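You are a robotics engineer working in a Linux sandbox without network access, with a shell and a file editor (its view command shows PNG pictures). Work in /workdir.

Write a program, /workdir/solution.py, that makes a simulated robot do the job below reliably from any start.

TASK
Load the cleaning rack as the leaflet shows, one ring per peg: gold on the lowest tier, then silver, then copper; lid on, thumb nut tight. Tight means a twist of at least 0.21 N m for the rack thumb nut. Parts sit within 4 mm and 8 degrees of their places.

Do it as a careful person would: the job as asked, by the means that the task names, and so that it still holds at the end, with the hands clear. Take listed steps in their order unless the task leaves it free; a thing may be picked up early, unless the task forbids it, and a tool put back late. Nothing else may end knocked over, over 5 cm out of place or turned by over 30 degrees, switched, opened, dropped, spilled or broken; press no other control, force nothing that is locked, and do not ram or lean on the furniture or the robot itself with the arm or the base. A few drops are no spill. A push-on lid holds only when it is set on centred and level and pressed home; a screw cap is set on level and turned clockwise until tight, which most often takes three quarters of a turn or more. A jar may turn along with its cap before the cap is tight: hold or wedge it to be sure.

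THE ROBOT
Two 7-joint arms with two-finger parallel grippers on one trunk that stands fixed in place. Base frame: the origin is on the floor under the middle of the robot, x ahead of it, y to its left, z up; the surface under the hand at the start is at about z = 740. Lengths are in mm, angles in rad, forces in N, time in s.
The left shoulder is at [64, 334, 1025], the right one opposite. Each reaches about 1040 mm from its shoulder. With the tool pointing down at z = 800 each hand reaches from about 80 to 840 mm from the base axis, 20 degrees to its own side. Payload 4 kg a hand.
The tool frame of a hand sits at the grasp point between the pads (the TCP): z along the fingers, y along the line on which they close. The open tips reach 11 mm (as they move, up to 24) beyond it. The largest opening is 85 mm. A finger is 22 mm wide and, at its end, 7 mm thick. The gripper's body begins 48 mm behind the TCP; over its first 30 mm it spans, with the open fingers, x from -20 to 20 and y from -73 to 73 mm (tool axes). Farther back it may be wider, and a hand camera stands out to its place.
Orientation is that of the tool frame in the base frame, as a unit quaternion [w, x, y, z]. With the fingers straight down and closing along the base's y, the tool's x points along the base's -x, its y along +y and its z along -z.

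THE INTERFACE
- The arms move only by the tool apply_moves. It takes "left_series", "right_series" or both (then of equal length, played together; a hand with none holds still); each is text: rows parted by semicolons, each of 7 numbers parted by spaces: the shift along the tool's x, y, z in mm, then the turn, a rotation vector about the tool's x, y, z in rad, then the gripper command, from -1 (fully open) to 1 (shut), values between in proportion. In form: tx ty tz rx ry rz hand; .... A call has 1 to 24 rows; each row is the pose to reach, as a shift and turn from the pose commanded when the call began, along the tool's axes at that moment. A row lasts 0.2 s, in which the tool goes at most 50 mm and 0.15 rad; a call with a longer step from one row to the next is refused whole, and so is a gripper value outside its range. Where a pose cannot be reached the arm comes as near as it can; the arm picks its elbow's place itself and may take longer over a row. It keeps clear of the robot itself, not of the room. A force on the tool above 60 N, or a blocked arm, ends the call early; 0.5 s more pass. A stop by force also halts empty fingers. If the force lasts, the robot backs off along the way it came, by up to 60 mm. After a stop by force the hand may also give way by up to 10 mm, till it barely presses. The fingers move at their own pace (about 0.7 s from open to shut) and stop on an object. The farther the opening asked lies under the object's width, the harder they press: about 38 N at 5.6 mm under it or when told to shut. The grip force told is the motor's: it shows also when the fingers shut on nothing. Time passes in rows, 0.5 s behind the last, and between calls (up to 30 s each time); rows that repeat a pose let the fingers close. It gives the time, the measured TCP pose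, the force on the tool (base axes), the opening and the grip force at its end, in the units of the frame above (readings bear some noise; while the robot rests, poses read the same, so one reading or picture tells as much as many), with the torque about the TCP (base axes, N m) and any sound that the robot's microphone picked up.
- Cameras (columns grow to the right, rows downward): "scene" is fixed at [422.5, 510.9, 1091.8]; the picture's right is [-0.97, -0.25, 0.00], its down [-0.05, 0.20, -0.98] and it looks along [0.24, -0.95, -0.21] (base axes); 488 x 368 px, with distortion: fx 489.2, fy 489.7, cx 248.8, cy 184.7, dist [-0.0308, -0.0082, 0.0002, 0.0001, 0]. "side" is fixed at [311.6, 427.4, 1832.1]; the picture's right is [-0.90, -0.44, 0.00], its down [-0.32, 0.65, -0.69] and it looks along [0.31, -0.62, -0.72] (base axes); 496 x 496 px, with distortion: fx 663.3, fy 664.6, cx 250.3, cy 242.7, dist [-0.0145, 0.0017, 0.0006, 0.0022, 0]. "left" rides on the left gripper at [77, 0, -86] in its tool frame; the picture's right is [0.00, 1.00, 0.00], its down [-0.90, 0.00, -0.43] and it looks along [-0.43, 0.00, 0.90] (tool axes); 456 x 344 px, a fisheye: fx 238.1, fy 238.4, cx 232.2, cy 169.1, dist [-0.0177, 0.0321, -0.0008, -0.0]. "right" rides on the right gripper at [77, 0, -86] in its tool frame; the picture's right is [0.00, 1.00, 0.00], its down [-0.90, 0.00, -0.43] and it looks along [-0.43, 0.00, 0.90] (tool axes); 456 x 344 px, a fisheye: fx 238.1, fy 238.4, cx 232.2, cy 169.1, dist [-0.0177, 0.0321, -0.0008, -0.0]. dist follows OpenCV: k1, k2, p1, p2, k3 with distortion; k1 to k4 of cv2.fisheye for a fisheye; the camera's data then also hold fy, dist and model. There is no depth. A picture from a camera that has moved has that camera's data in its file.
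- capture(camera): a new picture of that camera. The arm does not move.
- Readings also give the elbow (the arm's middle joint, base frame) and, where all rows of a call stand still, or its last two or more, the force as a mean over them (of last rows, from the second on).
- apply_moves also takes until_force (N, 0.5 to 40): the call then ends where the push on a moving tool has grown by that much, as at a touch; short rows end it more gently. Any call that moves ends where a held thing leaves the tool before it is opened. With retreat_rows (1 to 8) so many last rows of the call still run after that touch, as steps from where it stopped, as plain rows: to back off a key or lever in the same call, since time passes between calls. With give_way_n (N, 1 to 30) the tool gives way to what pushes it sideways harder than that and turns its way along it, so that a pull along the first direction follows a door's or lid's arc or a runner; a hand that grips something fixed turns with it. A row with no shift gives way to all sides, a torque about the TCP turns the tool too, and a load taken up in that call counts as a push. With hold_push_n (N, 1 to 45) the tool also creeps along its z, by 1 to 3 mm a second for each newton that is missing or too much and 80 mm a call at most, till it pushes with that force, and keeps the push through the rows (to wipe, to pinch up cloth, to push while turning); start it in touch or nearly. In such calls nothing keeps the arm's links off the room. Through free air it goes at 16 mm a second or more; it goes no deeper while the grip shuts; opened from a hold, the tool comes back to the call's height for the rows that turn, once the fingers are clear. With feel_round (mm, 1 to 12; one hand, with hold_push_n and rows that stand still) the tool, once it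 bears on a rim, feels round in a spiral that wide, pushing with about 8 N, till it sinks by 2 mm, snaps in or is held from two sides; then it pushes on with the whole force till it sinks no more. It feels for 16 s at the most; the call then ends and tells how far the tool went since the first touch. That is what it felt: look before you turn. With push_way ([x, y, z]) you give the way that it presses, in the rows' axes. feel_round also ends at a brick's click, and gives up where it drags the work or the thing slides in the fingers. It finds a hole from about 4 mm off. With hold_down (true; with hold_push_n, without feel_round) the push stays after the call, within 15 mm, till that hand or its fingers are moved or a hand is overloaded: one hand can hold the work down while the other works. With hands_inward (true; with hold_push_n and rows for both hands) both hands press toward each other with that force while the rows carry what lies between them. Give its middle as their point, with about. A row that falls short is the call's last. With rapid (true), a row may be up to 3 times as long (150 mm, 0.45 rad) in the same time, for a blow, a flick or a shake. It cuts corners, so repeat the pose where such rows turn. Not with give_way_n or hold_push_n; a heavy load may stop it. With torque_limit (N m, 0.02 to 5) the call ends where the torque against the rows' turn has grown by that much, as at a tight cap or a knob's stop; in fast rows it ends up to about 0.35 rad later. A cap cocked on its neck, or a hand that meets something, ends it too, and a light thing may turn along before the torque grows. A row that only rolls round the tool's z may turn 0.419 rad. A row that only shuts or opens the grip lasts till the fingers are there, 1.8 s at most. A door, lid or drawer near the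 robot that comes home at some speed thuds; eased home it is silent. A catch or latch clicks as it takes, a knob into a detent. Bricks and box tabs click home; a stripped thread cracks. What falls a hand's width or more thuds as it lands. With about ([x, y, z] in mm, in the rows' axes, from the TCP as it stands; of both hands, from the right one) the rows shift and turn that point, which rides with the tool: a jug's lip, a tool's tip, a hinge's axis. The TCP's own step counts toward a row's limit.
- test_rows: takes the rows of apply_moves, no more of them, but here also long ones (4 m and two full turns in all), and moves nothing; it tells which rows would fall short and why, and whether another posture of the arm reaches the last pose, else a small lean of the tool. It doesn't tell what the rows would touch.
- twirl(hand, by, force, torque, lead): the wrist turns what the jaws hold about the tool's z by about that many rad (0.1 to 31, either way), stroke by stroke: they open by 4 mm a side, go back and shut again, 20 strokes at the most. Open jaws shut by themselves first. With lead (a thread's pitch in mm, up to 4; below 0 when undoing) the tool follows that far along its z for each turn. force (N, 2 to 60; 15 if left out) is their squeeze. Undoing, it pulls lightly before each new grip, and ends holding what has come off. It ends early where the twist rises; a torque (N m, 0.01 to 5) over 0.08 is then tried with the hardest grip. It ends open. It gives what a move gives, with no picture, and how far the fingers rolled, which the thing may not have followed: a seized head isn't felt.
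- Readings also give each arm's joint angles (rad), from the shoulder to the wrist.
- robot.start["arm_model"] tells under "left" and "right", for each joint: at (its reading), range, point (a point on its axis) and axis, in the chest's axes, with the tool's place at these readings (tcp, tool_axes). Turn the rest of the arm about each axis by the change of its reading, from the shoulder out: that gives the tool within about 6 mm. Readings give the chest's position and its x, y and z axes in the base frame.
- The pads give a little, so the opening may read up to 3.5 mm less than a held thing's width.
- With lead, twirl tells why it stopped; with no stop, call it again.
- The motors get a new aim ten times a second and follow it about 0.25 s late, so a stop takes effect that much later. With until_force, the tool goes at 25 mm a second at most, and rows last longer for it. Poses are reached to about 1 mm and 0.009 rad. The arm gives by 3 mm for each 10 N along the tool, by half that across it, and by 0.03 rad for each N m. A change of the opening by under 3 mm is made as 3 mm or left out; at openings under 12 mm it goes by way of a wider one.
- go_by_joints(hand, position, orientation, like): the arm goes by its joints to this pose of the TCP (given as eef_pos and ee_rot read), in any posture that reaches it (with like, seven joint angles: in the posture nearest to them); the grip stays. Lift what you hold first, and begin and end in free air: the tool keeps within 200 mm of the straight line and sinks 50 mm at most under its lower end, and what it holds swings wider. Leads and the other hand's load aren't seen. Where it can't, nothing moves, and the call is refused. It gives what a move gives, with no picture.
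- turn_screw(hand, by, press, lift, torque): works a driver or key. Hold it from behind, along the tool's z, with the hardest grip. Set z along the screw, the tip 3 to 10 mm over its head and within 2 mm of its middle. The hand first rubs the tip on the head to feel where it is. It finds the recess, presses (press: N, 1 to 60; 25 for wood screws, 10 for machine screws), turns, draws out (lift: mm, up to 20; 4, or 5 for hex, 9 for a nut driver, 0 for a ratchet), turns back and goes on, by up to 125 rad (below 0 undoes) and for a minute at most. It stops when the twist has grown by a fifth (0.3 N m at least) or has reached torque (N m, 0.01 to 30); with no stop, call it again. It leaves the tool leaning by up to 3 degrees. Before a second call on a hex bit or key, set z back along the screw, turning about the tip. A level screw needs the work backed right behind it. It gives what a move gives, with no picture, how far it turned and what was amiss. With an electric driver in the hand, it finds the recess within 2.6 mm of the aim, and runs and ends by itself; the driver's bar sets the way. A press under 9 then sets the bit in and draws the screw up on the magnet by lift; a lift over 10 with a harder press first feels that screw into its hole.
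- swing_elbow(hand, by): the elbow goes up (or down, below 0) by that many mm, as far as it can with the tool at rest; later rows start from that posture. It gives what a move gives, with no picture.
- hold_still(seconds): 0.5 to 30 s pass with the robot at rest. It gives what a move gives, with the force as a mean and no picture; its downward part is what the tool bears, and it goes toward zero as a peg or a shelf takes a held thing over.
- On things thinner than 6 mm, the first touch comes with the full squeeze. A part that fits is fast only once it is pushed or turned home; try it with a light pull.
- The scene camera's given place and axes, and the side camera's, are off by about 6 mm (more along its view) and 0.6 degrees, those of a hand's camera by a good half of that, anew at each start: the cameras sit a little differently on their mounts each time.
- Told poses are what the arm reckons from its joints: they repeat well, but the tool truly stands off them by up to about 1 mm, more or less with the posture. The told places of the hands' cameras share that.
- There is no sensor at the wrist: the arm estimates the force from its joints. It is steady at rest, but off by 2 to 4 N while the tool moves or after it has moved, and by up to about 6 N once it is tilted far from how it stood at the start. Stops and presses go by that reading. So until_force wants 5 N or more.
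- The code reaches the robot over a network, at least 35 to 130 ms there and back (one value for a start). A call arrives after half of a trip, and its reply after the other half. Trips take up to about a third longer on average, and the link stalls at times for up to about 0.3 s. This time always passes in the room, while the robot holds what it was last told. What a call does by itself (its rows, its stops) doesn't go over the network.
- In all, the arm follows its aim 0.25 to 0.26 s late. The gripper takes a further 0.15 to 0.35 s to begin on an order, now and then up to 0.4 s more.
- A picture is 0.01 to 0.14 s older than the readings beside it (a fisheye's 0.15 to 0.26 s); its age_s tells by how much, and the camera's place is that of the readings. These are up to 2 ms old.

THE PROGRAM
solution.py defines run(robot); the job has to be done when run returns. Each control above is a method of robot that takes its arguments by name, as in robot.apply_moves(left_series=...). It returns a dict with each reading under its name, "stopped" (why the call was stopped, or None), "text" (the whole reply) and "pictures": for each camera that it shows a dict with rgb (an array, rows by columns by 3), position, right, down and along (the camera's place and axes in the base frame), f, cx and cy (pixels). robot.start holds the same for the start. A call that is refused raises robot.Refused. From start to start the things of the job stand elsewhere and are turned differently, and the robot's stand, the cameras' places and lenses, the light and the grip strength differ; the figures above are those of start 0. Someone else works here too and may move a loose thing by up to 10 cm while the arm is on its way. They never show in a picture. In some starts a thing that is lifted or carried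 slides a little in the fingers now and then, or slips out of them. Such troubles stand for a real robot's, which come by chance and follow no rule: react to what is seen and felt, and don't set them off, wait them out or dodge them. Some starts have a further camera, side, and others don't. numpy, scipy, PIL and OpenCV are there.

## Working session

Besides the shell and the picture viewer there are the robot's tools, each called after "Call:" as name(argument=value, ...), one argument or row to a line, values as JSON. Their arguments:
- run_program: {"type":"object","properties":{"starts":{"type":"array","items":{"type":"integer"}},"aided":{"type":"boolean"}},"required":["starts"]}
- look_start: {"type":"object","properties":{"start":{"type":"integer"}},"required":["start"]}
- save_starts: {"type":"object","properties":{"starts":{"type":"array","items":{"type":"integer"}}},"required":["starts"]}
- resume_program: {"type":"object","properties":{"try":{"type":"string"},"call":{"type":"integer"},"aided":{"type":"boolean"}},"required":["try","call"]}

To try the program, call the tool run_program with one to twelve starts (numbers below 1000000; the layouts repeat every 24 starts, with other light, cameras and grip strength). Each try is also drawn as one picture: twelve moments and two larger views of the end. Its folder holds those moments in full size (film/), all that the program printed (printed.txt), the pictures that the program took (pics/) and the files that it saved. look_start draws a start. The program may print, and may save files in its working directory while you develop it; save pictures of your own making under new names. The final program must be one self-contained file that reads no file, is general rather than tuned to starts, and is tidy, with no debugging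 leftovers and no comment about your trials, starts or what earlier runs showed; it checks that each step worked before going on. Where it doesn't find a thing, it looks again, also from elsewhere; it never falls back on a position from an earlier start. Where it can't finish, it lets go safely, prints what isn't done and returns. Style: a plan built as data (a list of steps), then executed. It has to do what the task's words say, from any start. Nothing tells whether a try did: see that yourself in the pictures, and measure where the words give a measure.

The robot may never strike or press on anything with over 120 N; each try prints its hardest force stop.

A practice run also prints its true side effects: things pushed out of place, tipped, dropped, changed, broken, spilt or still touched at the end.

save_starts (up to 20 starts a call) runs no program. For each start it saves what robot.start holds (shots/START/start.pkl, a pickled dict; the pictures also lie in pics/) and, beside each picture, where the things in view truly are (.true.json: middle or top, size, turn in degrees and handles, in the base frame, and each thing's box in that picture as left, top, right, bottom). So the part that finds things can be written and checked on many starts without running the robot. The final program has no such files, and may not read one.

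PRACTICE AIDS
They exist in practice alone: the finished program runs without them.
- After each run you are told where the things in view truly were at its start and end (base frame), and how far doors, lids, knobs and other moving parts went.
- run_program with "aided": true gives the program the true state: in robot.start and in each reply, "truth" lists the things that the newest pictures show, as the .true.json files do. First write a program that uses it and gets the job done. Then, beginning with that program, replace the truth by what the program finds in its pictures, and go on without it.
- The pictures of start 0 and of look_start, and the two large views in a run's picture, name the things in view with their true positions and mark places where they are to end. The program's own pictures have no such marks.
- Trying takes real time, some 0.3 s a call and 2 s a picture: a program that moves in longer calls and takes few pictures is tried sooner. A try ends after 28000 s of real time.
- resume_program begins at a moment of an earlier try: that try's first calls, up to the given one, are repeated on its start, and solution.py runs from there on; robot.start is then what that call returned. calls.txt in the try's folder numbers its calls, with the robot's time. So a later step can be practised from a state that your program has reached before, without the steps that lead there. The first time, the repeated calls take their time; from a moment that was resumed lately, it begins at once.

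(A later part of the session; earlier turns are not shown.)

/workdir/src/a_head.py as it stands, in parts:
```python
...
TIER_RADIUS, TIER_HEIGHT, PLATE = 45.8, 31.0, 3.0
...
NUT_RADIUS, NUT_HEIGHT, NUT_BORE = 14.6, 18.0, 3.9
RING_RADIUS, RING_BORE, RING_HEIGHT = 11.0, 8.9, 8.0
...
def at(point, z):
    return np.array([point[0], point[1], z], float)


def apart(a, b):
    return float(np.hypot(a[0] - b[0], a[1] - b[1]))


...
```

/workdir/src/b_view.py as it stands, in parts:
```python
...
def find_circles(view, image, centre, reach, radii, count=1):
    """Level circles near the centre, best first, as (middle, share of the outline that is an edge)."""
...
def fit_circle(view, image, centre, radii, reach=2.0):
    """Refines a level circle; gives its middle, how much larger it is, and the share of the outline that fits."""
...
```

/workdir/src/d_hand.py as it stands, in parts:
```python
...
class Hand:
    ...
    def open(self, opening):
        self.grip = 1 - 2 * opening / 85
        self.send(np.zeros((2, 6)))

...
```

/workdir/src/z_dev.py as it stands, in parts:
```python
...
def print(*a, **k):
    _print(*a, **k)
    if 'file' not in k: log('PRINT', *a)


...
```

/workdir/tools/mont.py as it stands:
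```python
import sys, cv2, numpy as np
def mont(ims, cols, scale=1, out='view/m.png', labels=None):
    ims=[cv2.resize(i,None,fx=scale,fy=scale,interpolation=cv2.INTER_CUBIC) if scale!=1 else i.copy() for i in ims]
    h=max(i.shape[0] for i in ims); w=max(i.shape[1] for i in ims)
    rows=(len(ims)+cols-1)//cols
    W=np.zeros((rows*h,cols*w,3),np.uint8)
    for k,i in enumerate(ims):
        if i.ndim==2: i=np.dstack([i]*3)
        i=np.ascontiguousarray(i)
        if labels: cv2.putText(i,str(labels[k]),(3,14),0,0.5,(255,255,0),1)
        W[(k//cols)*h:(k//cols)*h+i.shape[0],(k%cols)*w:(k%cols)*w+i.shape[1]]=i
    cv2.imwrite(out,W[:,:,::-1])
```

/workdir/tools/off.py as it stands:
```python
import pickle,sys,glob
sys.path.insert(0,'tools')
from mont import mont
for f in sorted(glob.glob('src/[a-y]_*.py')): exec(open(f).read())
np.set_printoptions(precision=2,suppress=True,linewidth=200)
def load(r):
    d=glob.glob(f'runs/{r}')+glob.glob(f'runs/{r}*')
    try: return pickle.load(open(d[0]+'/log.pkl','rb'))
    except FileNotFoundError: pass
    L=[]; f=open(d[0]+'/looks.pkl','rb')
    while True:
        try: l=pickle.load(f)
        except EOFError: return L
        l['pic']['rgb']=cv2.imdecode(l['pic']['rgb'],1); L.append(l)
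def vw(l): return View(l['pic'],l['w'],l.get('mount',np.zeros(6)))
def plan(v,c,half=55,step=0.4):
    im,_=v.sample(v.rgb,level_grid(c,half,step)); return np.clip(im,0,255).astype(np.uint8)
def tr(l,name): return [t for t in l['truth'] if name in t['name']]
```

View /workdir/runs/020_start0/film.png

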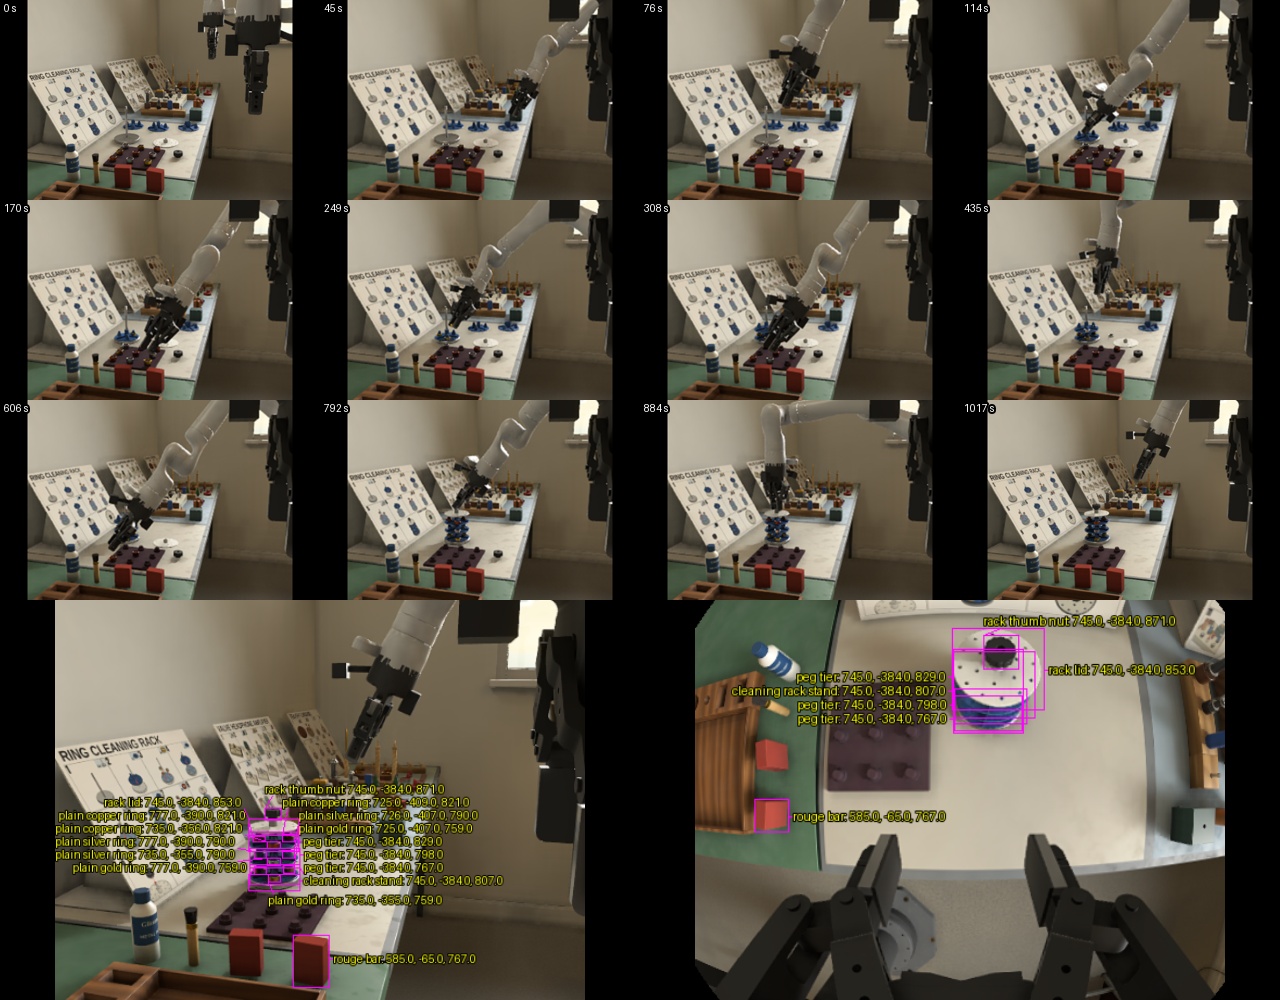

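```bash
cd /workdir && cat > tools/t7.py <<'EOF'
exec(open('tools/off.py').read())
spec={'ring':(7.5,[RING_BORE,RING_RADIUS]),'tier':(1.5,[TIER_RADIUS]),'nut':(17,[NUT_RADIUS]),'lid':(2,[TIER_RADIUS])}
ims=[];lab=[]
for r in sys.argv[1:]:
    L=load(r); out={}
    for i,l in enumerate(L):
        if l['tag'] in('pinpoint','carry') and (l['tag']=='carry' or l['p'][2]<900):
            v=vw(l)
            t=min((t for t in l['truth'] if 'stand' not in t['name']),key=lambda t:np.linalg.norm(np.array(t['centre'])-l['p']+[0,0,22]))
            k=[k for k in spec if k in t['name']][0]; rise,radii=spec[k]; c=at(t['centre'],t['foot_top_z'][0]+rise)
            im=v.blue if k=='tier' else v.rgb
            g,e=find_circles(v,im,c,5,radii)[0]; m,gr,sh=fit_circle(v,im,g,radii)
            out.setdefault((k,l['tag']),[]).append('%.1f'%(gr/np.mean(radii)*(v.place[2]-c[2])))
            if k=='ring': ims.append(plan(v,m,20,0.25)); lab.append(out[k,l['tag']][-1])
    for k,v in out.items(): print(r,k,' '.join(v))
mont(ims,10,1,'view/m.png',lab)
EOF
python3 tools/t7.py 020_start0 020_start3; sed -E 's/ +/ /g; s/\[ /[/g; s/ \]/]/g' runs/020_start0/out.txt | cut -c1-330 | awk '/== copper ring 3/,/END/'
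```

```text
020_start0 ('tier', 'pinpoint') 0.2 -0.6 -0.6
020_start0 ('tier', 'carry') 0.8 1.0 -0.5
020_start0 ('ring', 'pinpoint') -1.6 0.4 1.7 1.0 0.3 -0.2 -9.5 -5.5 1.3 1.5 1.2
020_start0 ('ring', 'carry') -4.7 0.7 7.6 -0.3 -13.0 1.2 4.4 8.0 12.4 -2.3
020_start0 ('lid', 'pinpoint') -1.3 -0.3
020_start0 ('lid', 'carry') 1.2
020_start0 ('nut', 'pinpoint') -2.6
020_start0 ('nut', 'carry') -3.7
020_start3 ('tier', 'pinpoint') 0.3 0.1 0.2
020_start3 ('tier', 'carry') 0.6 1.2 0.6
020_start3 ('ring', 'pinpoint') 2.5 2.1 1.7 2.3 1.9 1.7 2.2 2.1 1.7
020_start3 ('ring', 'carry') 8.5 -0.5 1.6 0.9 1.6 1.9 6.1 9.7 4.9
020_start3 ('lid', 'pinpoint') 0.0
020_start3 ('lid', 'carry') 0.2
020_start3 ('nut', 'pinpoint') -0.3
020_start3 ('nut', 'carry') -0.4
 630 #335 == copper ring 3 on its peg
 640 #339 lower [0.2 -0.6] 19.58 True z 856.00
 641 #340 pinch 16.00
 655 #347 inspect L 3 tier[787.7 -382.9 814.] 0.85 t116 e[-0.3 0.1 0.] rod [-0.7 -0.3] e [-1. -1.2] free 1 nut False
 655 #347 spin_tier
 658 #349 PRINT copper ring 3 on its peg: not yet (the ring is not where it was)
 674 #362 survey rack tier[787.9 -382.6 814.] 0.64 t116 e[-0.1 0.4 0.] ((lid, 635, -383, 1.00), (nut, 567, -273, 1.10), (silver, 643, -371, 0.30))
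 674 #362 recover
 677 #364 inspect L 3 tier[788. -382.2 814.] 0.86 t116 e[0. 0.8 0.] rod [-0.5 -0.5] e [-0.4 -0.7] free 1 nut False
 679 #366 sight silver[639.2 -367.3 756.] 0.25 t0
 687 #369 PRINT copper ring 3 on its peg: not yet (the ring is not where it was)
 704 #383 survey rack tier[786.4 -384.2 814.] 0.96 t115 e[-1.6 -1.2 0.] ((lid, 634, -384, 1.00), (nut, 568, -275, 1.00), (copper, 693, -230, 0.50))
 704 #383 recover
 706 #385 inspect L 3 tier[788.1 -383. 814.] 0.82 t116 e[0.1 -0. 0.] rod [-1. -0.4] e [-0.9 -1.5] free 1 nut False
 708 #387 sight copper[696.7 -228. 740.] 0.57 t0 e[1.7 2. -16.]
 716 #390 sight copper[695.4 -230.3 756.] 0.87 t0 e[0.4 -0.3 0.]
 716 #390 tri (747.01, 1.88)
 716 #390 pinpoint copper[695.4 -230.3 748.] 0.49 t0 e[0.4 -0.3 -8.] swing 25.04
 720 #392 lower [-1.4 -3.] 39.76 True z 774.60
 721 #393 pinch 22.00
 725 #396 inspect L 3 tier[787.6 -384.4 814.] 0.86 t116 e[-0.4 -1.4 0.] rod [-0. -0.4] e [-0.4 -2.7] free 1 nut False
 731 #399 carry silver[769.7 -409.2 842.6] 0.62 t0 e[-0.3 -0.2 -8.4] hold [-11.3 0.3 25.5] tilt 1
 734 #400 lower [1.1 0.6] 24.50 True z 845.10
 740 #404 inspect L 3 tier[788.2 -382.8 814.] 0.81 t116 e[0.2 0.2 0.] rod [0.1 0.1] e [0.3 -0.7] free 0 nut False
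 740 #404 == lid on
 743 #406 sight lid[635.2 -383.7 740.] 0.63 t4 e[0.2 -0.7 0.]
 752 #409 sight lid[635.9 -384.1 740.] 0.56 t5 e[0.9 -1.1 0.]
 752 #409 tri (736.38, 0.30)
 752 #409 pinpoint lid[635.9 -384.1 740.] 1.00 t5 e[0.9 -1.1 0.] swing 4.98
 755 #411 lower [1.1 -0.5] 31.28 True z 771.90
 757 #412 pinch 16.00
 761 #415 inspect L 3 tier[787.8 -382.7 814.] 0.53 t116 e[-0.2 0.3 0.] rod [0. 0.5] e [-0.2 -0.2] free 0 nut False
 765 #418 carry lid[787.8 -382.8 879.5] 0.45 t56 e[0.8 -0.8 0.5] hold [-14.9 1.3 29.1] tilt 0
 769 #419 lower [-0. 0.6] 14 True z 897.00
 771 #420 lower [0. 0.] 24.09 False z 877.30
 775 #423 thread
 776 #425 inspect L 4 lid[787.1 -383.3 845.] 0.74 t56 e[-0.9 -1.3 0.] rod [0.1 -0.2] e [-0.8 -1.4] free 0 nut False
 776 #425 == thumb nut on the rod
 784 #429 lower [-0.1 -0.1] 20.04 True z 890.00
 785 #430 pinch 7.50
 790 #432 lower [0. 0.] 6 False z 890.80
 795 #436 inspect L 4 lid[744.1 -383.8 845.] 0.78 t56 e[0.1 -0.8 0.] rod [0. 0.] e [0.1 -0.8] free 0 nut False
 795 #436 make_room
 797 #438 sight nut[566.9 -275.8 740.] 0.84 t0 e[-1.1 -0.8 0.]
 806 #441 sight nut[568.5 -275.4 740.] 0.71 t0 e[0.5 -0.4 0.]
 806 #441 tri (732.40, 0.31)
 806 #441 pinpoint nut[568.5 -275.4 740.] 1.01 t0 e[0.5 -0.4 0.] swing -0.04
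 809 #443 lower [1.1 0.6] 32.85 True z 769.60
 811 #444 pinch 30.40
 816 #447 inspect L 4 lid[743.5 -384.3 845.] 0.78 t56 e[-0.5 -1.3 0.] rod [0. -0.1] e [-0.5 -1.4] free 0 nut False
 820 #450 carry nut[743.6 -385. 878.6] 0.44 t0 e[0.6 -1. 0.6] hold [-13.4 1.4 27.5] tilt 0
 824 #451 lower [-0.1 0.6] 14 False z 899.30
 828 #454 thread
 829 #456 inspect L 4 lid[743.9 -384.6 845.] 0.74 t56 e[-0.1 -1.6 0.] rod [0.2 0.3] e [0.1 -1.3] free 0 nut True
 829 #456 == thumb nut tight
 1012 #546 tighten turns 6.16 tightness 0.34
 1014 #548 inspect L 4 lid[744.8 -385.2 845.] 0.74 t51 e[-0.2 -1.2 0.] rod [0.3 0.3] e [0.2 -1.] free 0 nut True
 1017 #550 PRINT The rack is loaded and the nut took 0.34 N m.
 1017 #550 END looks 129 cpu 32.55
```

View /workdir/view/m.png

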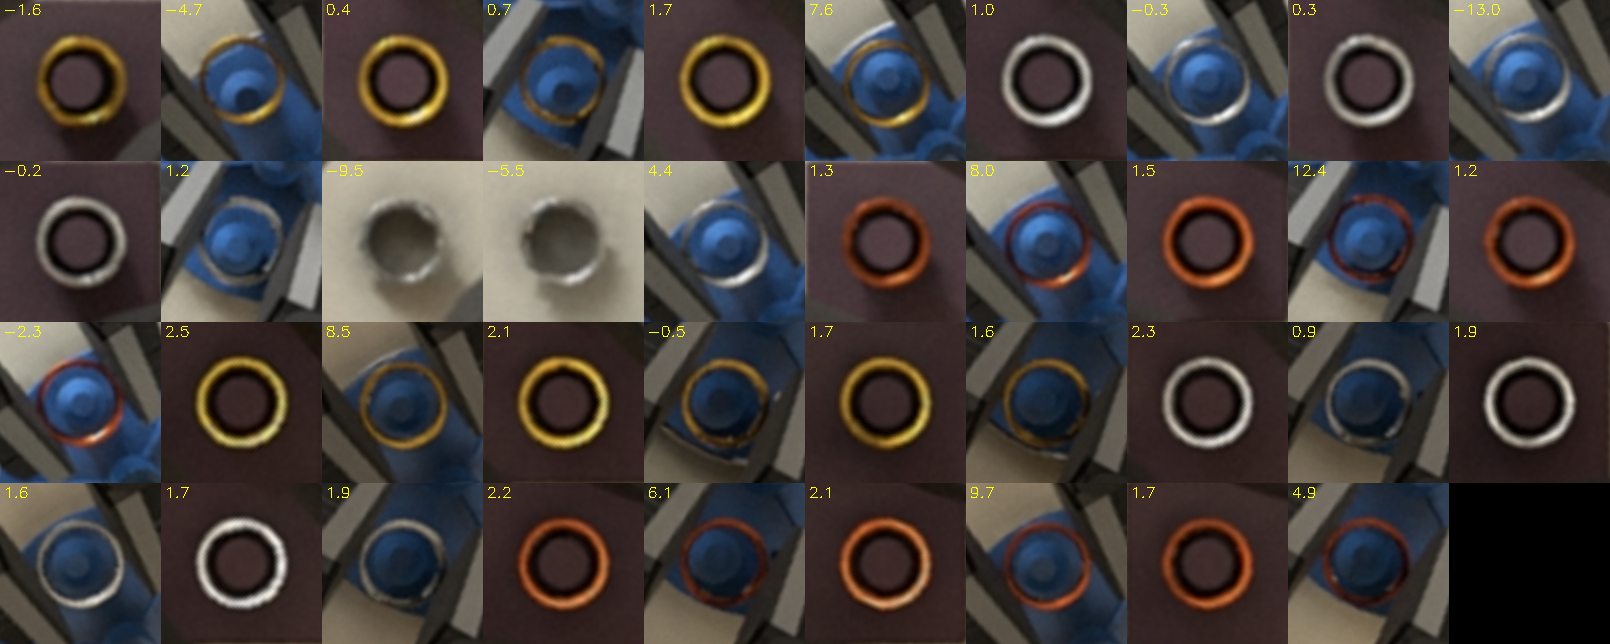

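```bash
cd /workdir && cat > tools/t8.py <<'EOF'
exec(open('tools/off.py').read())
L=load('020_start0'); ims=[];lab=[]
for i,l in enumerate(L):
    if 345<l['call']<392:
        v=vw(l); c=np.array([695,-230,763.5])
        if apart(c,v.place)<260:
            g,e=find_circles(v,v.rgb,c,6,[RING_BORE,RING_RADIUS])[0]; m,gr,sh=fit_circle(v,v.rgb,g,[RING_BORE,RING_RADIUS])
            ims.append(plan(v,c,30,0.25)); lab.append('%d d%d e%.2f s%.2f g%.1f'%(l['call'],apart(c,v.place),e,sh,gr))
mont(ims,6,1,'view/m.png',lab)
EOF
python3 tools/t8.py; grep -E "survey" runs/020_start*/out.txt | sed -E 's/ +/ /g' | cut -c1-600 | head -4; grep -E "tighten" runs/020_start0/moves.txt | sed -E 's/ +/ /g; s/\[ /[/g' | cut -c1-150 | awk 'NR<22 || NR>48'
```

```text
runs/020_start0/out.txt: 24 #14 survey rack stand[ 786.7 -375.1 740. ] 1.13 t0 e[2.7 2.9 0. ] ((tier, 705, -544, 1.60), (tier, 821, -544, 1.60), (tier, 578, -579, 1.30), (lid, 635, -381, 1.10), (nut, 567, -274, 1.00), (silver, 640, -229, 1.10), (gold, 640, -176, 1.00), (silver, 750, -277, 0.90), (silver, 696, -176, 0.90), (copper, 749, -177, 0.90), (gold, 750, -228, 0.80), (copper, 640, -279, 0.70), (copper, 694, -230, 0.60), (gold, 696, -276, 0.60))
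runs/020_start0/out.txt: 81 #41 survey rack stand[ 782.8 -379.4 740. ] 0.91 t0 e[-1.2 -1.4 0. ] ((tier, 705, -547, 1.50), (tier, 579, -581, 1.20), (tier, 820, -547, 0.90), (lid, 635, -385, 1.00), (nut, 567, -274, 1.00), (silver, 695, -180, 1.10), (silver, 749, -283, 1.00), (silver, 639, -231, 1.00), (gold, 695, -284, 1.00), (gold, 639, -178, 0.90), (gold, 748, -232, 0.90), (copper, 749, -178, 0.70), (copper, 691, -234, 0.40), (copper, 638, -282, 0.40))
runs/020_start0/out.txt: 360 #184 survey rack tier[ 785. -380.6 783. ] 1.02 t115 e[ 0. -0.6 0. ] ((tier, 579, -581, 1.40), (lid, 635, -385, 1.00), (nut, 567, -275, 1.00), (silver, 639, -231, 1.00), (copper, 749, -178, 0.90), (silver, 749, -284, 0.90), (silver, 707, -438, 0.70), (silver, 699, -413, 0.50), (copper, 693, -229, 0.40))
runs/020_start0/out.txt: 487 #255 survey rack tier[ 786. -382.4 783. ] 0.75 t115 e[-1. 0.6 0. ] ((tier, 579, -581, 0.90), (lid, 635, -383, 0.90), (nut, 567, -277, 1.00), (copper, 639, -283, 0.80), (silver, 713, -435, 0.80), (copper, 749, -181, 0.50), (silver, 790, -78, 0.50))
 831.0 #457 tighten n 2 [686.3 -379.9 944.7] h -0 l 12 q [15 43 39 70 -31 65 20] f [0.2 1.7 1.1] mz -0.12 w 43.9 0.1 
 832.7 #458 tighten n 3 [743.5 -383.7 944.9] h -0 l 0 q [2 63 38 23 -34 98 8] f [-1.6 1.6 1. ] mz -0.13 w 43.9 0.1 
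 835.7 #459 tighten n 5 [744.5 -384.3 890.7] h -0 l 0 q [4 64 37 33 -33 89 11] f [-0.4 0.5 1.3] mz -0.03 w 43.9 0.0 {'until_force': 12} 
 838.0 #460 tighten n 6 [744.4 -384.3 889.9] h 121 l 0 q [-14 67 -46 31 41 90 110] f [-1.2 0. 0.6] mz -0.16 w 43.9 0.1 
 839.4 #461 tighten n 2 [744.9 -384.2 889.6] h 121 l 0 q [-14 67 -46 31 41 90 110] f [1.3 0.8 0.8] mz -0.17 w 30.0 38.1 
 840.7 #462 tighten n 4 [744.9 -384.1 889.6] h 121 l 0 q [-14 67 -46 31 41 90 109] f [1.4 0.8 7.7] mz -0.19 w 30.0 37.6 {'hold_push_n': 8} 
 847.7 #463 tighten n 22 [745.3 -381.8 889. ] h -120 l 0 q [-6 63 -7 31 6 86 -122] f [0.2 4.7 6.6] mz -0.12 w 30.0 38.1 {'hold_push_n': 8} 
 848.5 #464 tighten n 1 [745.5 -381.9 889. ] h -130 l 0 q [-6 63 -5 32 5 86 -131] f [0.5 4.3 7.4] mz -0.04 w 30.0 38.3 {'hold_push_n': 8} 
 850.1 #465 tighten n 2 [745.4 -381.9 888.9] h -130 l 0 q [-6 63 -5 32 5 86 -131] f [-0.3 1.2 -0.1] mz -0.05 w 44.9 0.1 
 855.2 #466 tighten n 12 [744.4 -384. 882.8] h 133 l 0 q [-14 68 -46 31 42 90 121] f [0.5 0.9 0.9] mz -0.18 w 44.9 0.2 
 856.8 #467 tighten n 2 [744.7 -383.6 883.1] h 132 l 0 q [-14 67 -46 31 42 89 120] f [2. 3. 1.7] mz -0.1 w 30.0 37.6 
 858.1 #468 tighten n 4 [744.7 -383.5 883. ] h 132 l 0 q [-14 67 -46 31 42 89 120] f [1.5 3.1 7.2] mz -0.09 w 30.0 38.2 {'hold_push_n': 8} 
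 865.4 #469 tighten n 23 [745.1 -382.9 882.1] h -119 l 0 q [-6 63 -5 32 4 85 -120] f [0.6 4. 5.8] mz 0.0 w 30.0 37.3 {'hold_push_n': 8} 
 866.2 #470 tighten n 1 [745.2 -383. 882. ] h -131 l 0 q [-5 63 -3 32 3 85 -131] f [-0.3 3.9 7.6] mz -0.15 w 30.0 37.9 {'hold_push_n': 8} 
 868.0 #471 tighten n 2 [745.2 -382.9 881.9] h -131 l 0 q [-5 63 -3 32 3 85 -131] f [-0.3 1.9 0.2] mz -0.19 w 45.6 0.0 
 873.3 #472 tighten n 12 [744.1 -385.2 884.4] h 132 l 0 q [-15 68 -49 31 45 91 120] f [0. 1.6 -0.1] mz -0.22 w 45.6 0.1 
 875.4 #473 tighten n 2 [744.9 -384.1 885. ] h 132 l 0 q [-15 68 -49 31 45 90 120] f [2.8 2.1 1.2] mz -0.17 w 30.4 37.9 
 876.7 #474 tighten n 4 [745.2 -384. 884.8] h 132 l 0 q [-14 68 -49 31 45 91 120] f [2.6 1.9 8.3] mz -0.17 w 30.4 38.0 {'hold_push_n': 8} 
 883.9 #475 tighten n 22 [745.5 -382.8 884.2] h -119 l 0 q [-7 63 -8 32 8 85 -121] f [0.4 3. 8.3] mz 0.0 w 30.4 37.7 {'hold_push_n': 8} 
 884.7 #476 tighten n 1 [745.6 -382.9 884.1] h -129 l 0 q [-6 63 -7 32 6 85 -131] f [-0.2 5.3 7.8] mz -0.09 w 30.4 37.7 {'hold_push_n': 8} 
 886.3 #477 tighten n 2 [745.6 -382.8 884.1] h -130 l 0 q [-6 63 -7 32 6 85 -131] f [-0.7 2.7 0.6] mz -0.1 w 45.6 0.1 
 970.8 #505 tighten n 14 [745.2 -383.3 884.6] h -24 l 0 q [-10 64 -22 32 19 86 -30] f [-0.5 2.7 7.5] mz -0.17 w 29.6 37.5 {'hold_push_n': 8} 
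 971.6 #506 tighten n 1 [745.2 -383.3 884.6] h -34 l 0 q [-9 64 -20 32 18 86 -39] f [0.5 4.1 8.5] mz -0.13 w 29.6 38.3 {'hold_push_n': 8} 
 972.4 #507 tighten n 1 [745.2 -383.3 884.5] h -43 l 0 q [-9 64 -18 32 17 86 -48] f [1.7 1.9 8.4] mz -0.16 w 29.6 38.2 {'hold_push_n': 8} 
 973.2 #508 tighten n 1 [745.2 -383.3 884.5] h -53 l 0 q [-8 64 -17 32 15 86 -58] f [1.7 3. 6.8] mz -0.14 w 29.6 38.0 {'hold_push_n': 8} 
 974.0 #509 tighten n 1 [745.3 -383.3 884.5] h -63 l 0 q [-8 63 -15 31 14 86 -67] f [-0.2 3.1 8.6] mz -0.1 w 29.6 38.3 {'hold_push_n': 8} 
 974.9 #510 tighten n 1 [745.3 -383.2 884.4] h -73 l 0 q [-8 63 -13 31 12 86 -76] f [-0.3 2.9 7.5] mz -0.08 w 29.6 37.7 {'hold_push_n': 8} 
 975.7 #511 tighten n 1 [745.3 -383.2 884.4] h -83 l 0 q [-7 63 -12 32 10 86 -85] f [1.8 3.5 7. ] mz -0.2 w 29.6 38.2 {'hold_push_n': 8} 
 976.5 #512 tighten n 1 [745.3 -383.3 884.4] h -92 l 0 q [-7 63 -10 31 9 86 -95] f [1.9 2.7 8.3] mz -0.11 w 29.6 38.0 {'hold_push_n': 8} 
 977.3 #513 tighten n 1 [745.3 -383.3 884.3] h -102 l 0 q [-7 63 -8 32 7 86 -104] f [2.2 2.5 8.1] mz -0.04 w 29.6 37.9 {'hold_push_n': 8} 
 978.1 #514 tighten n 1 [745.3 -383.3 884.3] h -112 l 0 q [-6 63 -7 32 6 86 -113] f [1.4 2.9 8.6] mz -0.03 w 29.6 37.7 {'hold_push_n': 8} 
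 979.0 #515 tighten n 1 [745.3 -383.4 884.3] h -121 l 0 q [-6 63 -5 32 4 85 -122] f [1.4 2.8 7.9] mz 0.05 w 29.6 37.1 {'hold_push_n': 8} 
 979.9 #516 tighten n 1 [745.4 -383.4 884.2] h -131 l 0 q [-6 63 -3 32 3 85 -132] f [-0.6 3.7 7.9] mz -0.09 w 29.6 38.2 {'hold_push_n': 8} 
 981.6 #517 tighten n 2 [745.3 -383.4 884.1] h -131 l 0 q [-6 63 -3 32 3 85 -132] f [0.1 2.4 1.7] mz -0.09 w 44.9 0.1 
 986.8 #518 tighten n 12 [744. -385. 884.7] h 132 l 0 q [-15 68 -49 31 45 90 120] f [1. 2.5 1.1] mz -0.12 w 44.9 0.1 
 988.3 #519 tighten n 2 [744.4 -383.5 885.3] h 132 l 0 q [-15 68 -49 31 45 90 120] f [2.9 3.3 1.7] mz -0.15 w 30.4 37.3 
 989.7 #520 tighten n 4 [744.6 -383.4 885.2] h 132 l 0 q [-14 68 -49 31 44 91 120] f [3.3 3.1 8.1] mz -0.12 w 30.4 38.2 {'hold_push_n': 8} 
 990.5 #521 tighten n 1 [744.8 -383.4 885.1] h 123 l 0 q [-14 68 -48 31 43 90 111] f [1.3 2.7 7.6] mz -0.18 w 30.4 38.0 {'hold_push_n': 8} 
 991.3 #522 tighten n 1 [744.8 -383.4 885. ] h 113 l 0 q [-14 68 -46 30 42 90 101] f [1.4 2.7 6.5] mz -0.12 w 30.4 38.0 {'hold_push_n': 8} 
 992.1 #523 tighten n 1 [744.8 -383.4 885. ] h 103 l 0 q [-14 67 -45 31 40 90 92] f [-0.9 2.7 8. ] mz -0.04 w 30.4 38.1 {'hold_push_n': 8} 
 992.9 #524 tighten n 1 [744.8 -383.4 885. ] h 93 l 0 q [-14 67 -43 31 39 89 82] f [-2.8 3.3 9.7] mz -0.13 w 30.4 37.7 {'hold_push_n': 8} 
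 993.8 #525 tighten n 1 [744.8 -383.4 884.9] h 84 l 0 q [-14 67 -42 31 38 89 73] f [-2.9 2.5 8.8] mz -0.08 w 30.4 37.8 {'hold_push_n': 8} 
 994.6 #526 tighten n 1 [744.8 -383.3 884.9] h 74 l 0 q [-13 66 -41 31 36 89 63] f [-2.5 3. 8. ] mz -0.06 w 30.4 38.2 {'hold_push_n': 8} 
 995.4 #527 tighten n 1 [744.8 -383.3 884.9] h 64 l 0 q [-13 66 -39 31 35 88 54] f [-1.2 2. 6.8] mz 0.01 w 30.4 38.0 {'hold_push_n': 8} 
 996.2 #528 tighten n 1 [744.9 -383.3 884.9] h 55 l 0 q [-13 66 -38 31 34 88 45] f [-2.4 1.7 7. ] mz 0.06 w 30.4 38.0 {'hold_push_n': 8} 
 997.0 #529 tighten n 1 [744.8 -383.3 884.9] h 45 l 0 q [-12 66 -36 31 32 88 36] f [-1.3 2.5 7.3] mz 0.17 w 30.4 37.8 {'hold_push_n': 8} 
 997.9 #530 tighten n 1 [744.9 -383.3 884.8] h 35 l 0 q [-12 65 -35 32 31 87 26] f [-1. 2.7 9. ] mz 0.24 w 30.4 37.4 {'hold_push_n': 8} 
 998.7 #531 tighten n 1 [744.9 -383.3 884.8] h 34 l 0 q [-12 65 -34 32 31 87 25] f [-1.3 2.9 8. ] mz 0.2 w 30.4 38.1 {'hold_push_n': 8} 
 999.5 #532 tighten n 1 [745.1 -383.7 884.8] h 31 l 0 q [-12 65 -34 32 30 87 23] f [-0.5 2.6 7.8] mz 0.17 w 30.4 37.8 {'hold_push_n': 8} 
1000.5 #533 tighten n 1 [745.1 -383.7 884.7] h 29 l 0 q [-12 65 -34 32 30 87 21] f [-0.6 2.3 8.4] mz 0.22 w 30.4 37.8 {'hold_push_n': 8} 
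1001.3 #534 tighten n 1 [745. -383.8 884.6] h 28 l 0 q [-12 65 -33 31 30 88 19] f [-1. 3. 7.2] mz 0.2 w 30.4 37.8 {'hold_push_n': 8} 
1002.0 #535 tighten n 1 [745. -383.8 884.5] h 26 l 0 q [-12 65 -33 31 30 88 17] f [-0.9 3.2 7.3] mz 0.27 w 30.4 37.5 {'hold_push_n': 8} 
1002.8 #536 tighten n 1 [745. -383.8 884.4] h 24 l 0 q [-12 65 -33 32 29 87 15] f [-0.8 3.6 8.8] mz 0.31 w 30.4 37.5 {'hold_push_n': 8} 
1003.6 #537 tighten n 1 [744.8 -383.8 884.3] h 21 l 0 q [-12 65 -32 31 29 87 13] f [-0.2 3.1 7.8] mz 0.17 w 30.0 37.9 {'hold_push_n': 8} 
1004.3 #538 tighten n 1 [744.7 -383.7 884. ] h 19 l 0 q [-12 65 -32 32 29 87 11] f [0.1 2.9 8.6] mz 0.16 w 30.0 38.0 {'hold_push_n': 8} 
1005.1 #539 tighten n 1 [744.6 -383.7 883.9] h 17 l 0 q [-12 65 -32 32 28 87 9] f [-0.3 2.7 7.4] mz 0.22 w 30.0 37.7 {'hold_push_n': 8} 
1006.0 #540 tighten n 1 [744.5 -383.7 883.8] h 15 l 0 q [-12 65 -32 32 28 87 7] f [-0.5 2.5 8.3] mz 0.4 w 29.6 37.7 {'hold_push_n': 8} 
1006.8 #541 tighten n 1 [744.5 -383.8 883.7] h 13 l 0 q [-12 65 -31 32 28 87 5] f [-0.7 2.6 8.2] mz 0.36 w 30.0 37.9 {'hold_push_n': 8} 
1007.6 #542 tighten n 1 [744.9 -383.8 883.6] h 11 l 0 q [-12 65 -31 32 28 86 3] f [-1.2 2.4 7.9] mz 0.35 w 30.0 37.9 {'hold_push_n': 8} 
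1008.3 #543 tighten n 1 [744.9 -383.8 883.6] h 9 l 0 q [-12 65 -30 32 27 87 1] f [-0.7 1.7 8.1] mz 0.38 w 30.0 38.0 {'hold_push_n': 8} 
1010.1 #544 tighten n 2 [744.8 -383.8 883.6] h 9 l 0 q [-12 65 -30 32 27 87 1] f [-0.8 1.7 0.8] mz -0.03 w 45.6 0.1 
1011.3 #545 tighten n 3 [744.4 -384. 939.3] h 9 l 0 q [-9 65 -29 21 27 97 4] f [-1.2 1.3 1. ] mz -0.23 w 45.2 0.1 
1012.2 #546 tighten n 2 [745.3 -384.1 945.3] h 9 l 0 q [-9 64 -29 20 27 97 4] f [-0.7 1.9 0.2] mz -0.16 w 45.6 0.1 
```

View /workdir/view/m.png

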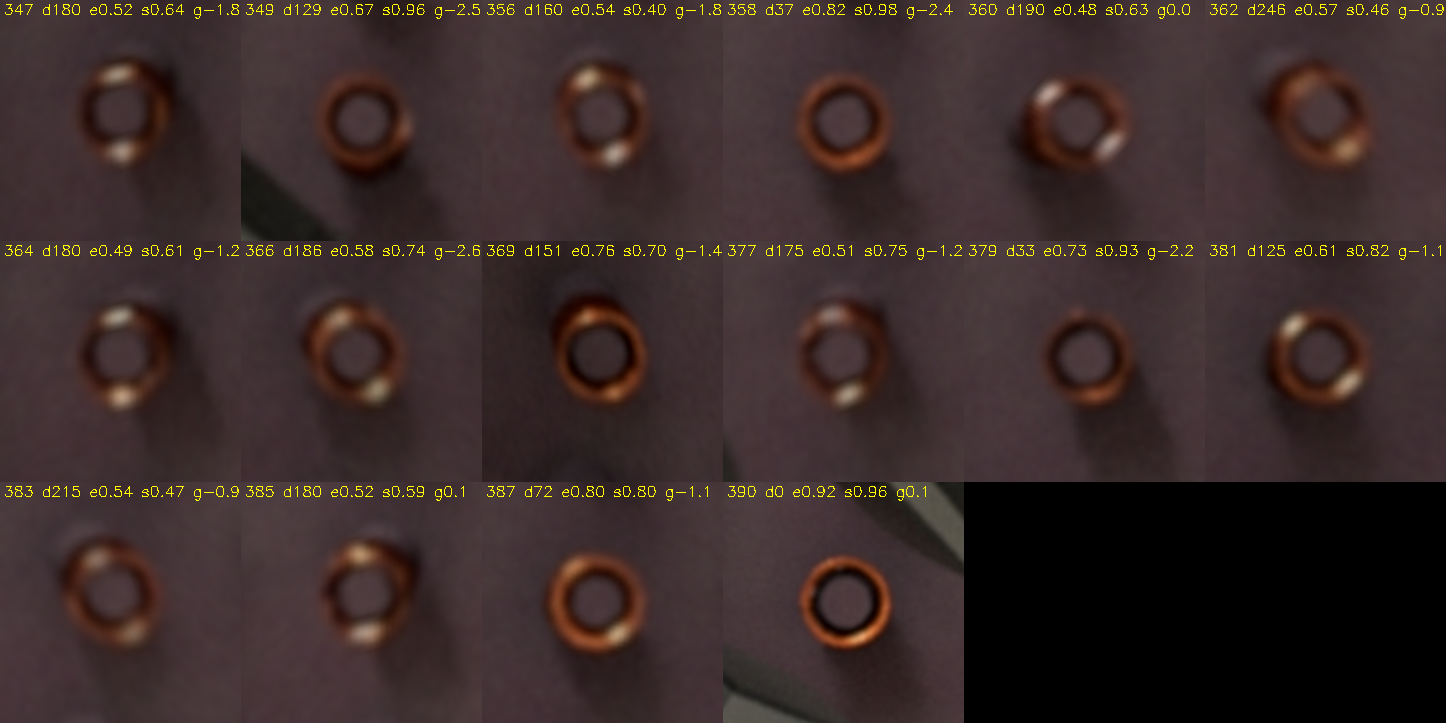

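```bash
cd /workdir && ls && wc -l src/*.py && cat src/a_head.py src/b_view.py
```

```text
pics
runs
shots
solution.py
src
start0
tools
view
   69 src/a_head.py
  143 src/b_view.py
   95 src/c_spot.py
  128 src/d_hand.py
   52 src/e_bench.py
  362 src/f_job.py
   54 src/g_plan.py
  138 src/z_dev.py
 1041 total
from dataclasses import dataclass, replace

import cv2
import numpy as np
from scipy.optimize import least_squares
from scipy.spatial.transform import Rotation

TABLE = 740.0
TIER_RADIUS, TIER_HEIGHT, PLATE = 45.8, 31.0, 3.0
HUB_RADIUS, BORE_RADIUS = 8.0, 4.15
PEG_ORBIT, PEG_HEIGHT = 31.0, 22.5
LID_HEIGHT = 17.0
BASE_RADIUS, BASE_HEIGHT, ROD_RADIUS, ROD_HEIGHT = 48.0, 12.0, 3.5, 134.0
NUT_RADIUS, NUT_HEIGHT, NUT_BORE = 14.6, 18.0, 3.9
RING_RADIUS, RING_BORE, RING_HEIGHT = 11.0, 8.9, 8.0
PAD_HEIGHT, POST_HEIGHT = 8.0, 16.0
TIER_HOLES = [(r, s * a + 120 * k) for r, a in ((27.0, 38.0), (40.0, 32.0)) for s in (-1, 1) for k in range(3)]
LID_HOLES = [(22.0, 60 * k) for k in range(6)] + [(38.0, 15 + 30 * k) for k in range(12)]
ROD_TOP = TABLE + ROD_HEIGHT
THREAD_LENGTH, PITCH = 7.4, 1.25
TIGHT = 0.21

UP = np.array([0.0, 0.0, 1.0])
CAMERA = np.array([77.0, 0.0, -86.0])
SHOULDER, WRIST = np.array([62.0, -334.0, 1025.0]), 310.0
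HOME, LEFT_HOME = np.array([580.0, -350.0, 1000.0]), np.array([370.0, 280.0, 1030.0])
BENCH = np.array([[495.0, -760.0], [900.0, -20.0]])
CRUISE = ROD_TOP + 71
LEAN = 40.0  # the hand then stays clear of the rod, and its camera looks straight down between the fingers


def turn(vector):
    return Rotation.from_rotvec(vector).as_matrix()


def turn_between(a, b):
    """Rotation vector, in a's axes, that takes attitude a to attitude b."""
    return Rotation.from_matrix(a.T @ b).as_rotvec()


def attitude(heading, lean):
    """Fingers lean from straight down toward the heading, with the camera on top (degrees)."""
    return turn(np.radians(heading) * UP) @ turn([0, -np.radians(lean), 0]) @ np.diag([1.0, -1.0, -1.0])


def spoke(degrees):
    a = np.radians(degrees)
    return np.stack([np.cos(a), np.sin(a), np.zeros_like(a)], -1)


def bearing(vector):
    return np.degrees(np.arctan2(vector[1], vector[0]))


def wrap(angle, period=360.0):
    return (angle + period / 2) % period - period / 2


def at(point, z):
    return np.array([point[0], point[1], z], float)


def apart(a, b):
    return float(np.hypot(a[0] - b[0], a[1] - b[1]))


def tip_reach(opening):
    """How far the fingertips stand beyond the TCP."""
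    return np.sqrt(57.15 ** 2 - (opening / 2 - 5) ** 2) - 32.6


class View:
    """A picture of the hand's fisheye camera, with its mount error taken out."""

    def __init__(self, picture, opening, mount):
        self.rgb = picture['rgb'].astype(np.float32)
        self.blue = self.rgb[..., 2] - self.rgb[..., 0]
        self.grey = self.rgb.mean(2)
        self.focal = np.array([picture['f'], picture.get('fy', picture['f'])])
        self.middle = np.array([picture['cx'], picture['cy']])
        self.dist = np.r_[picture['dist'][3::-1], 1.0]
        self.told_place = np.array(picture['position'], float)
        u, _, vt = np.linalg.svd(np.array([picture[k] for k in ('right', 'down', 'along')]).T)
        self.told_axes = u @ vt
        self.remount(mount)
        self.slack = 2.0 if mount.any() else 4.0
        self.clear = self._unhidden(opening)

    def remount(self, mount):
        self.place = self.told_place + self.told_axes @ mount[:3]
        self.axes = self.told_axes @ turn(mount[3:])
        return self

    def pixel(self, points):
        q = (np.asarray(points, float) - self.place) @ self.axes
        side = np.hypot(q[..., 0], q[..., 1]) + 1e-9
        angle = np.arctan2(side, q[..., 2])
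        return q[..., :2] * (angle * np.polyval(self.dist, angle ** 2) / side)[..., None] * self.focal + self.middle

    def _unhidden(self, opening):
        """Mask of the pixels that neither the gripper nor the lens rim covers."""
        tool = self.told_axes @ np.array([[0, 1, 0], [-0.902, 0, -0.431], [-0.431, 0, 0.902]])
        tcp = self.told_place - tool @ CAMERA
        half, tip = opening / 2, tip_reach(opening)
        hulls = [[(x, y, z) for x in (-20, 20) for y in (-30, 0, 30) for z in (-52, -100)]]
        for s in (-1, 1):
            hulls.append([(x, s * y, z) for x in (-11, 11) for y, z in
                          ((half, tip), (half + 8, tip), (half, tip - 40), (half + 15, tip - 40))])
            hulls.append([(x, s * y, z) for x in (-19, 19) for y, z in
                          ((half + 1, tip - 40), (half + 25, tip - 43), (6, -70), (62, -70))])
        hidden = np.zeros(self.grey.shape, np.uint8)
        for hull in hulls:
            cv2.fillConvexPoly(hidden, cv2.convexHull(self.pixel(tcp + np.array(hull) @ tool.T).astype(np.int32)), 1)
        rows, columns = np.indices(hidden.shape)
        hidden[np.hypot(columns - self.middle[0], rows - self.middle[1]) > 1.08 * self.focal[0]] = 1
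        return 1.0 - cv2.dilate(hidden, np.ones((5, 5), np.uint8)).astype(np.float32)

    def sample(self, image, points):
        """Values of the image at a 2D array of points, and which of them are in sight."""
        uv = self.pixel(points).astype(np.float32)
        return (cv2.remap(image, uv, None, cv2.INTER_CUBIC, borderMode=cv2.BORDER_REPLICATE),
                cv2.remap(self.clear, uv, None, cv2.INTER_LINEAR) > 0.99)

    def grain(self, point):
        """Size of a pixel at that point."""
        return np.linalg.norm(point - self.place) / self.focal[0]

    def slant(self, point):
        """The line of sight through the point, per unit of height."""
        return (point - self.place) / (point[2] - self.place[2])


def level_grid(centre, half, step):
    line = np.arange(-half, half + step / 2, step)
    x, y = np.meshgrid(line, line)
    return np.asarray(centre) + np.stack([x, y, np.zeros_like(x)], -1)


def find_circles(view, image, centre, reach, radii, count=1):
    """Level circles near the centre, best first, as (middle, share of the outline that is an edge)."""
    step = min(0.8 * view.grain(centre), max(radii) / 8)
    grid = level_grid(centre, reach + max(radii) + 3 * step, step)
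    plan, seen = view.sample(image, grid)
    plan = cv2.GaussianBlur(plan, (0, 0), 0.8)
    gx, gy = (np.atleast_3d(cv2.Sobel(plan, -1, *way, scale=1 / 8)) for way in ((1, 0), (0, 1)))
    seen = cv2.erode(seen.astype(np.float32), np.ones((3, 3)))
    weight = seen / ((gx * gx + gy * gy).mean(2) + 1.5 ** 2)
    offsets = level_grid(np.zeros(3), (int(max(radii) / step) + 2) * step, step)
    distance, angle = np.hypot(offsets[..., 0], offsets[..., 1]), np.arctan2(offsets[..., 1], offsets[..., 0])
    band = sum(np.exp(-((distance - r) / step) ** 2) / r for r in radii).astype(np.float32)
    band /= band.sum()

    def gather(field, kernel):
        return cv2.filter2D(field, -1, kernel.astype(np.float32), borderType=cv2.BORDER_CONSTANT)

    score = (gather((gx * gx - gy * gy).mean(2) * weight, band * np.cos(2 * angle))
             + gather((2 * gx * gy).mean(2) * weight, band * np.sin(2 * angle))) / np.maximum(gather(seen, band), 0.6)
    score[np.hypot(grid[..., 0] - centre[0], grid[..., 1] - centre[1]) > reach] = -1
    found = []
    for _ in range(count):
        best = np.unravel_index(score.argmax(), score.shape)
        found.append((grid[best], float(score[best])))
        cv2.circle(score, best[::-1], int(1.5 * max(radii) / step), -1, -1)
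    return found


def fit_circle(view, image, centre, radii, reach=2.0):
    """Refines a level circle; gives its middle, how much larger it is, and the share of the outline that fits."""
    grain = view.grain(centre)
    ways = spoke(np.arange(0.0, 360.0, 4.0))
    terms = np.c_[ways[:, :2], np.ones(len(ways))]
    grown = 0.0
    for window in (max(reach, 2 * grain), 2 * grain, 1.5 * grain):
        offsets = np.linspace(-window, window, 33)
        strength, seen = 0.0, True
        for radius in radii:
            points = centre + (radius + grown + offsets)[None, :, None] * ways[:, None]
            (outer, a), (inner, b) = (view.sample(image, points + s * grain * ways[:, None]) for s in (0.6, -0.6))
            strength = strength + np.linalg.norm(np.atleast_3d(outer - inner), axis=2)
            seen = seen & (a & b).all(1)
        peak = strength.argmax(1)
        good = seen & (peak > 0) & (peak < len(offsets) - 1) & (strength.max(1) > 4)
        if good.sum() < 12:
            return centre, grown, 0.0
        trust = good * np.sqrt(np.minimum(strength.max(1) / np.median(strength.max(1)[good]), 1.5))
        miss = offsets[peak]
        for scale in (4.0, 2.0, 1.0, 0.7, 0.5, 0.5):
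            w = trust / np.sqrt(1 + (miss / (scale * grain)) ** 4)
            shift = np.linalg.lstsq(np.r_[terms * w[:, None], 0.1 * np.eye(3)], np.r_[offsets[peak] * w, 0, 0, 0], None)[0]
            miss = offsets[peak] - terms @ shift
        centre, grown = centre + at(shift, 0), grown + shift[2]
    return centre, grown, float((good & (np.abs(miss) < 0.6 * grain)).sum() / max(seen.sum(), 0.5 * len(ways)))


def match_holes(view, image, centre, holes, period):
    """Turn (degrees) at which the drain holes fit best."""
    angles = np.arange(0.0, period, 0.5)
    spots = np.stack([centre + r * spoke(angles + a) for r, a in holes], 1)
    around = 2.0 + 1.2 * view.grain(centre)
    value, seen = view.sample(image, spots)
    rim = np.stack([view.sample(image, spots + around * spoke(a))[0] for a in range(0, 360, 45)])
    dip = np.sort(rim, 0)[1] - value
    score = (np.clip(dip / (np.abs(dip) + 8), 0, 1) * seen).sum(1) / np.maximum(seen.sum(1), len(holes) / 2)
    best = angles[score.argmax()]
    near = np.maximum(score - 0.6 * score.max(), 0) * (np.abs(wrap(angles - best, period)) < 5)
    return best + (near @ wrap(angles - best, period)) / (near.sum() + 1e-9)


def tint(view, centre, inner, outer):
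    """Median colour of a level band round the centre, or None if it is hidden."""
    values, seen = view.sample(view.rgb, centre + np.linspace(inner, outer, 6)[:, None, None] * spoke(np.arange(0, 360, 6.0)))
    return np.median(values[seen], 0) if seen.mean() > 0.25 else None
```

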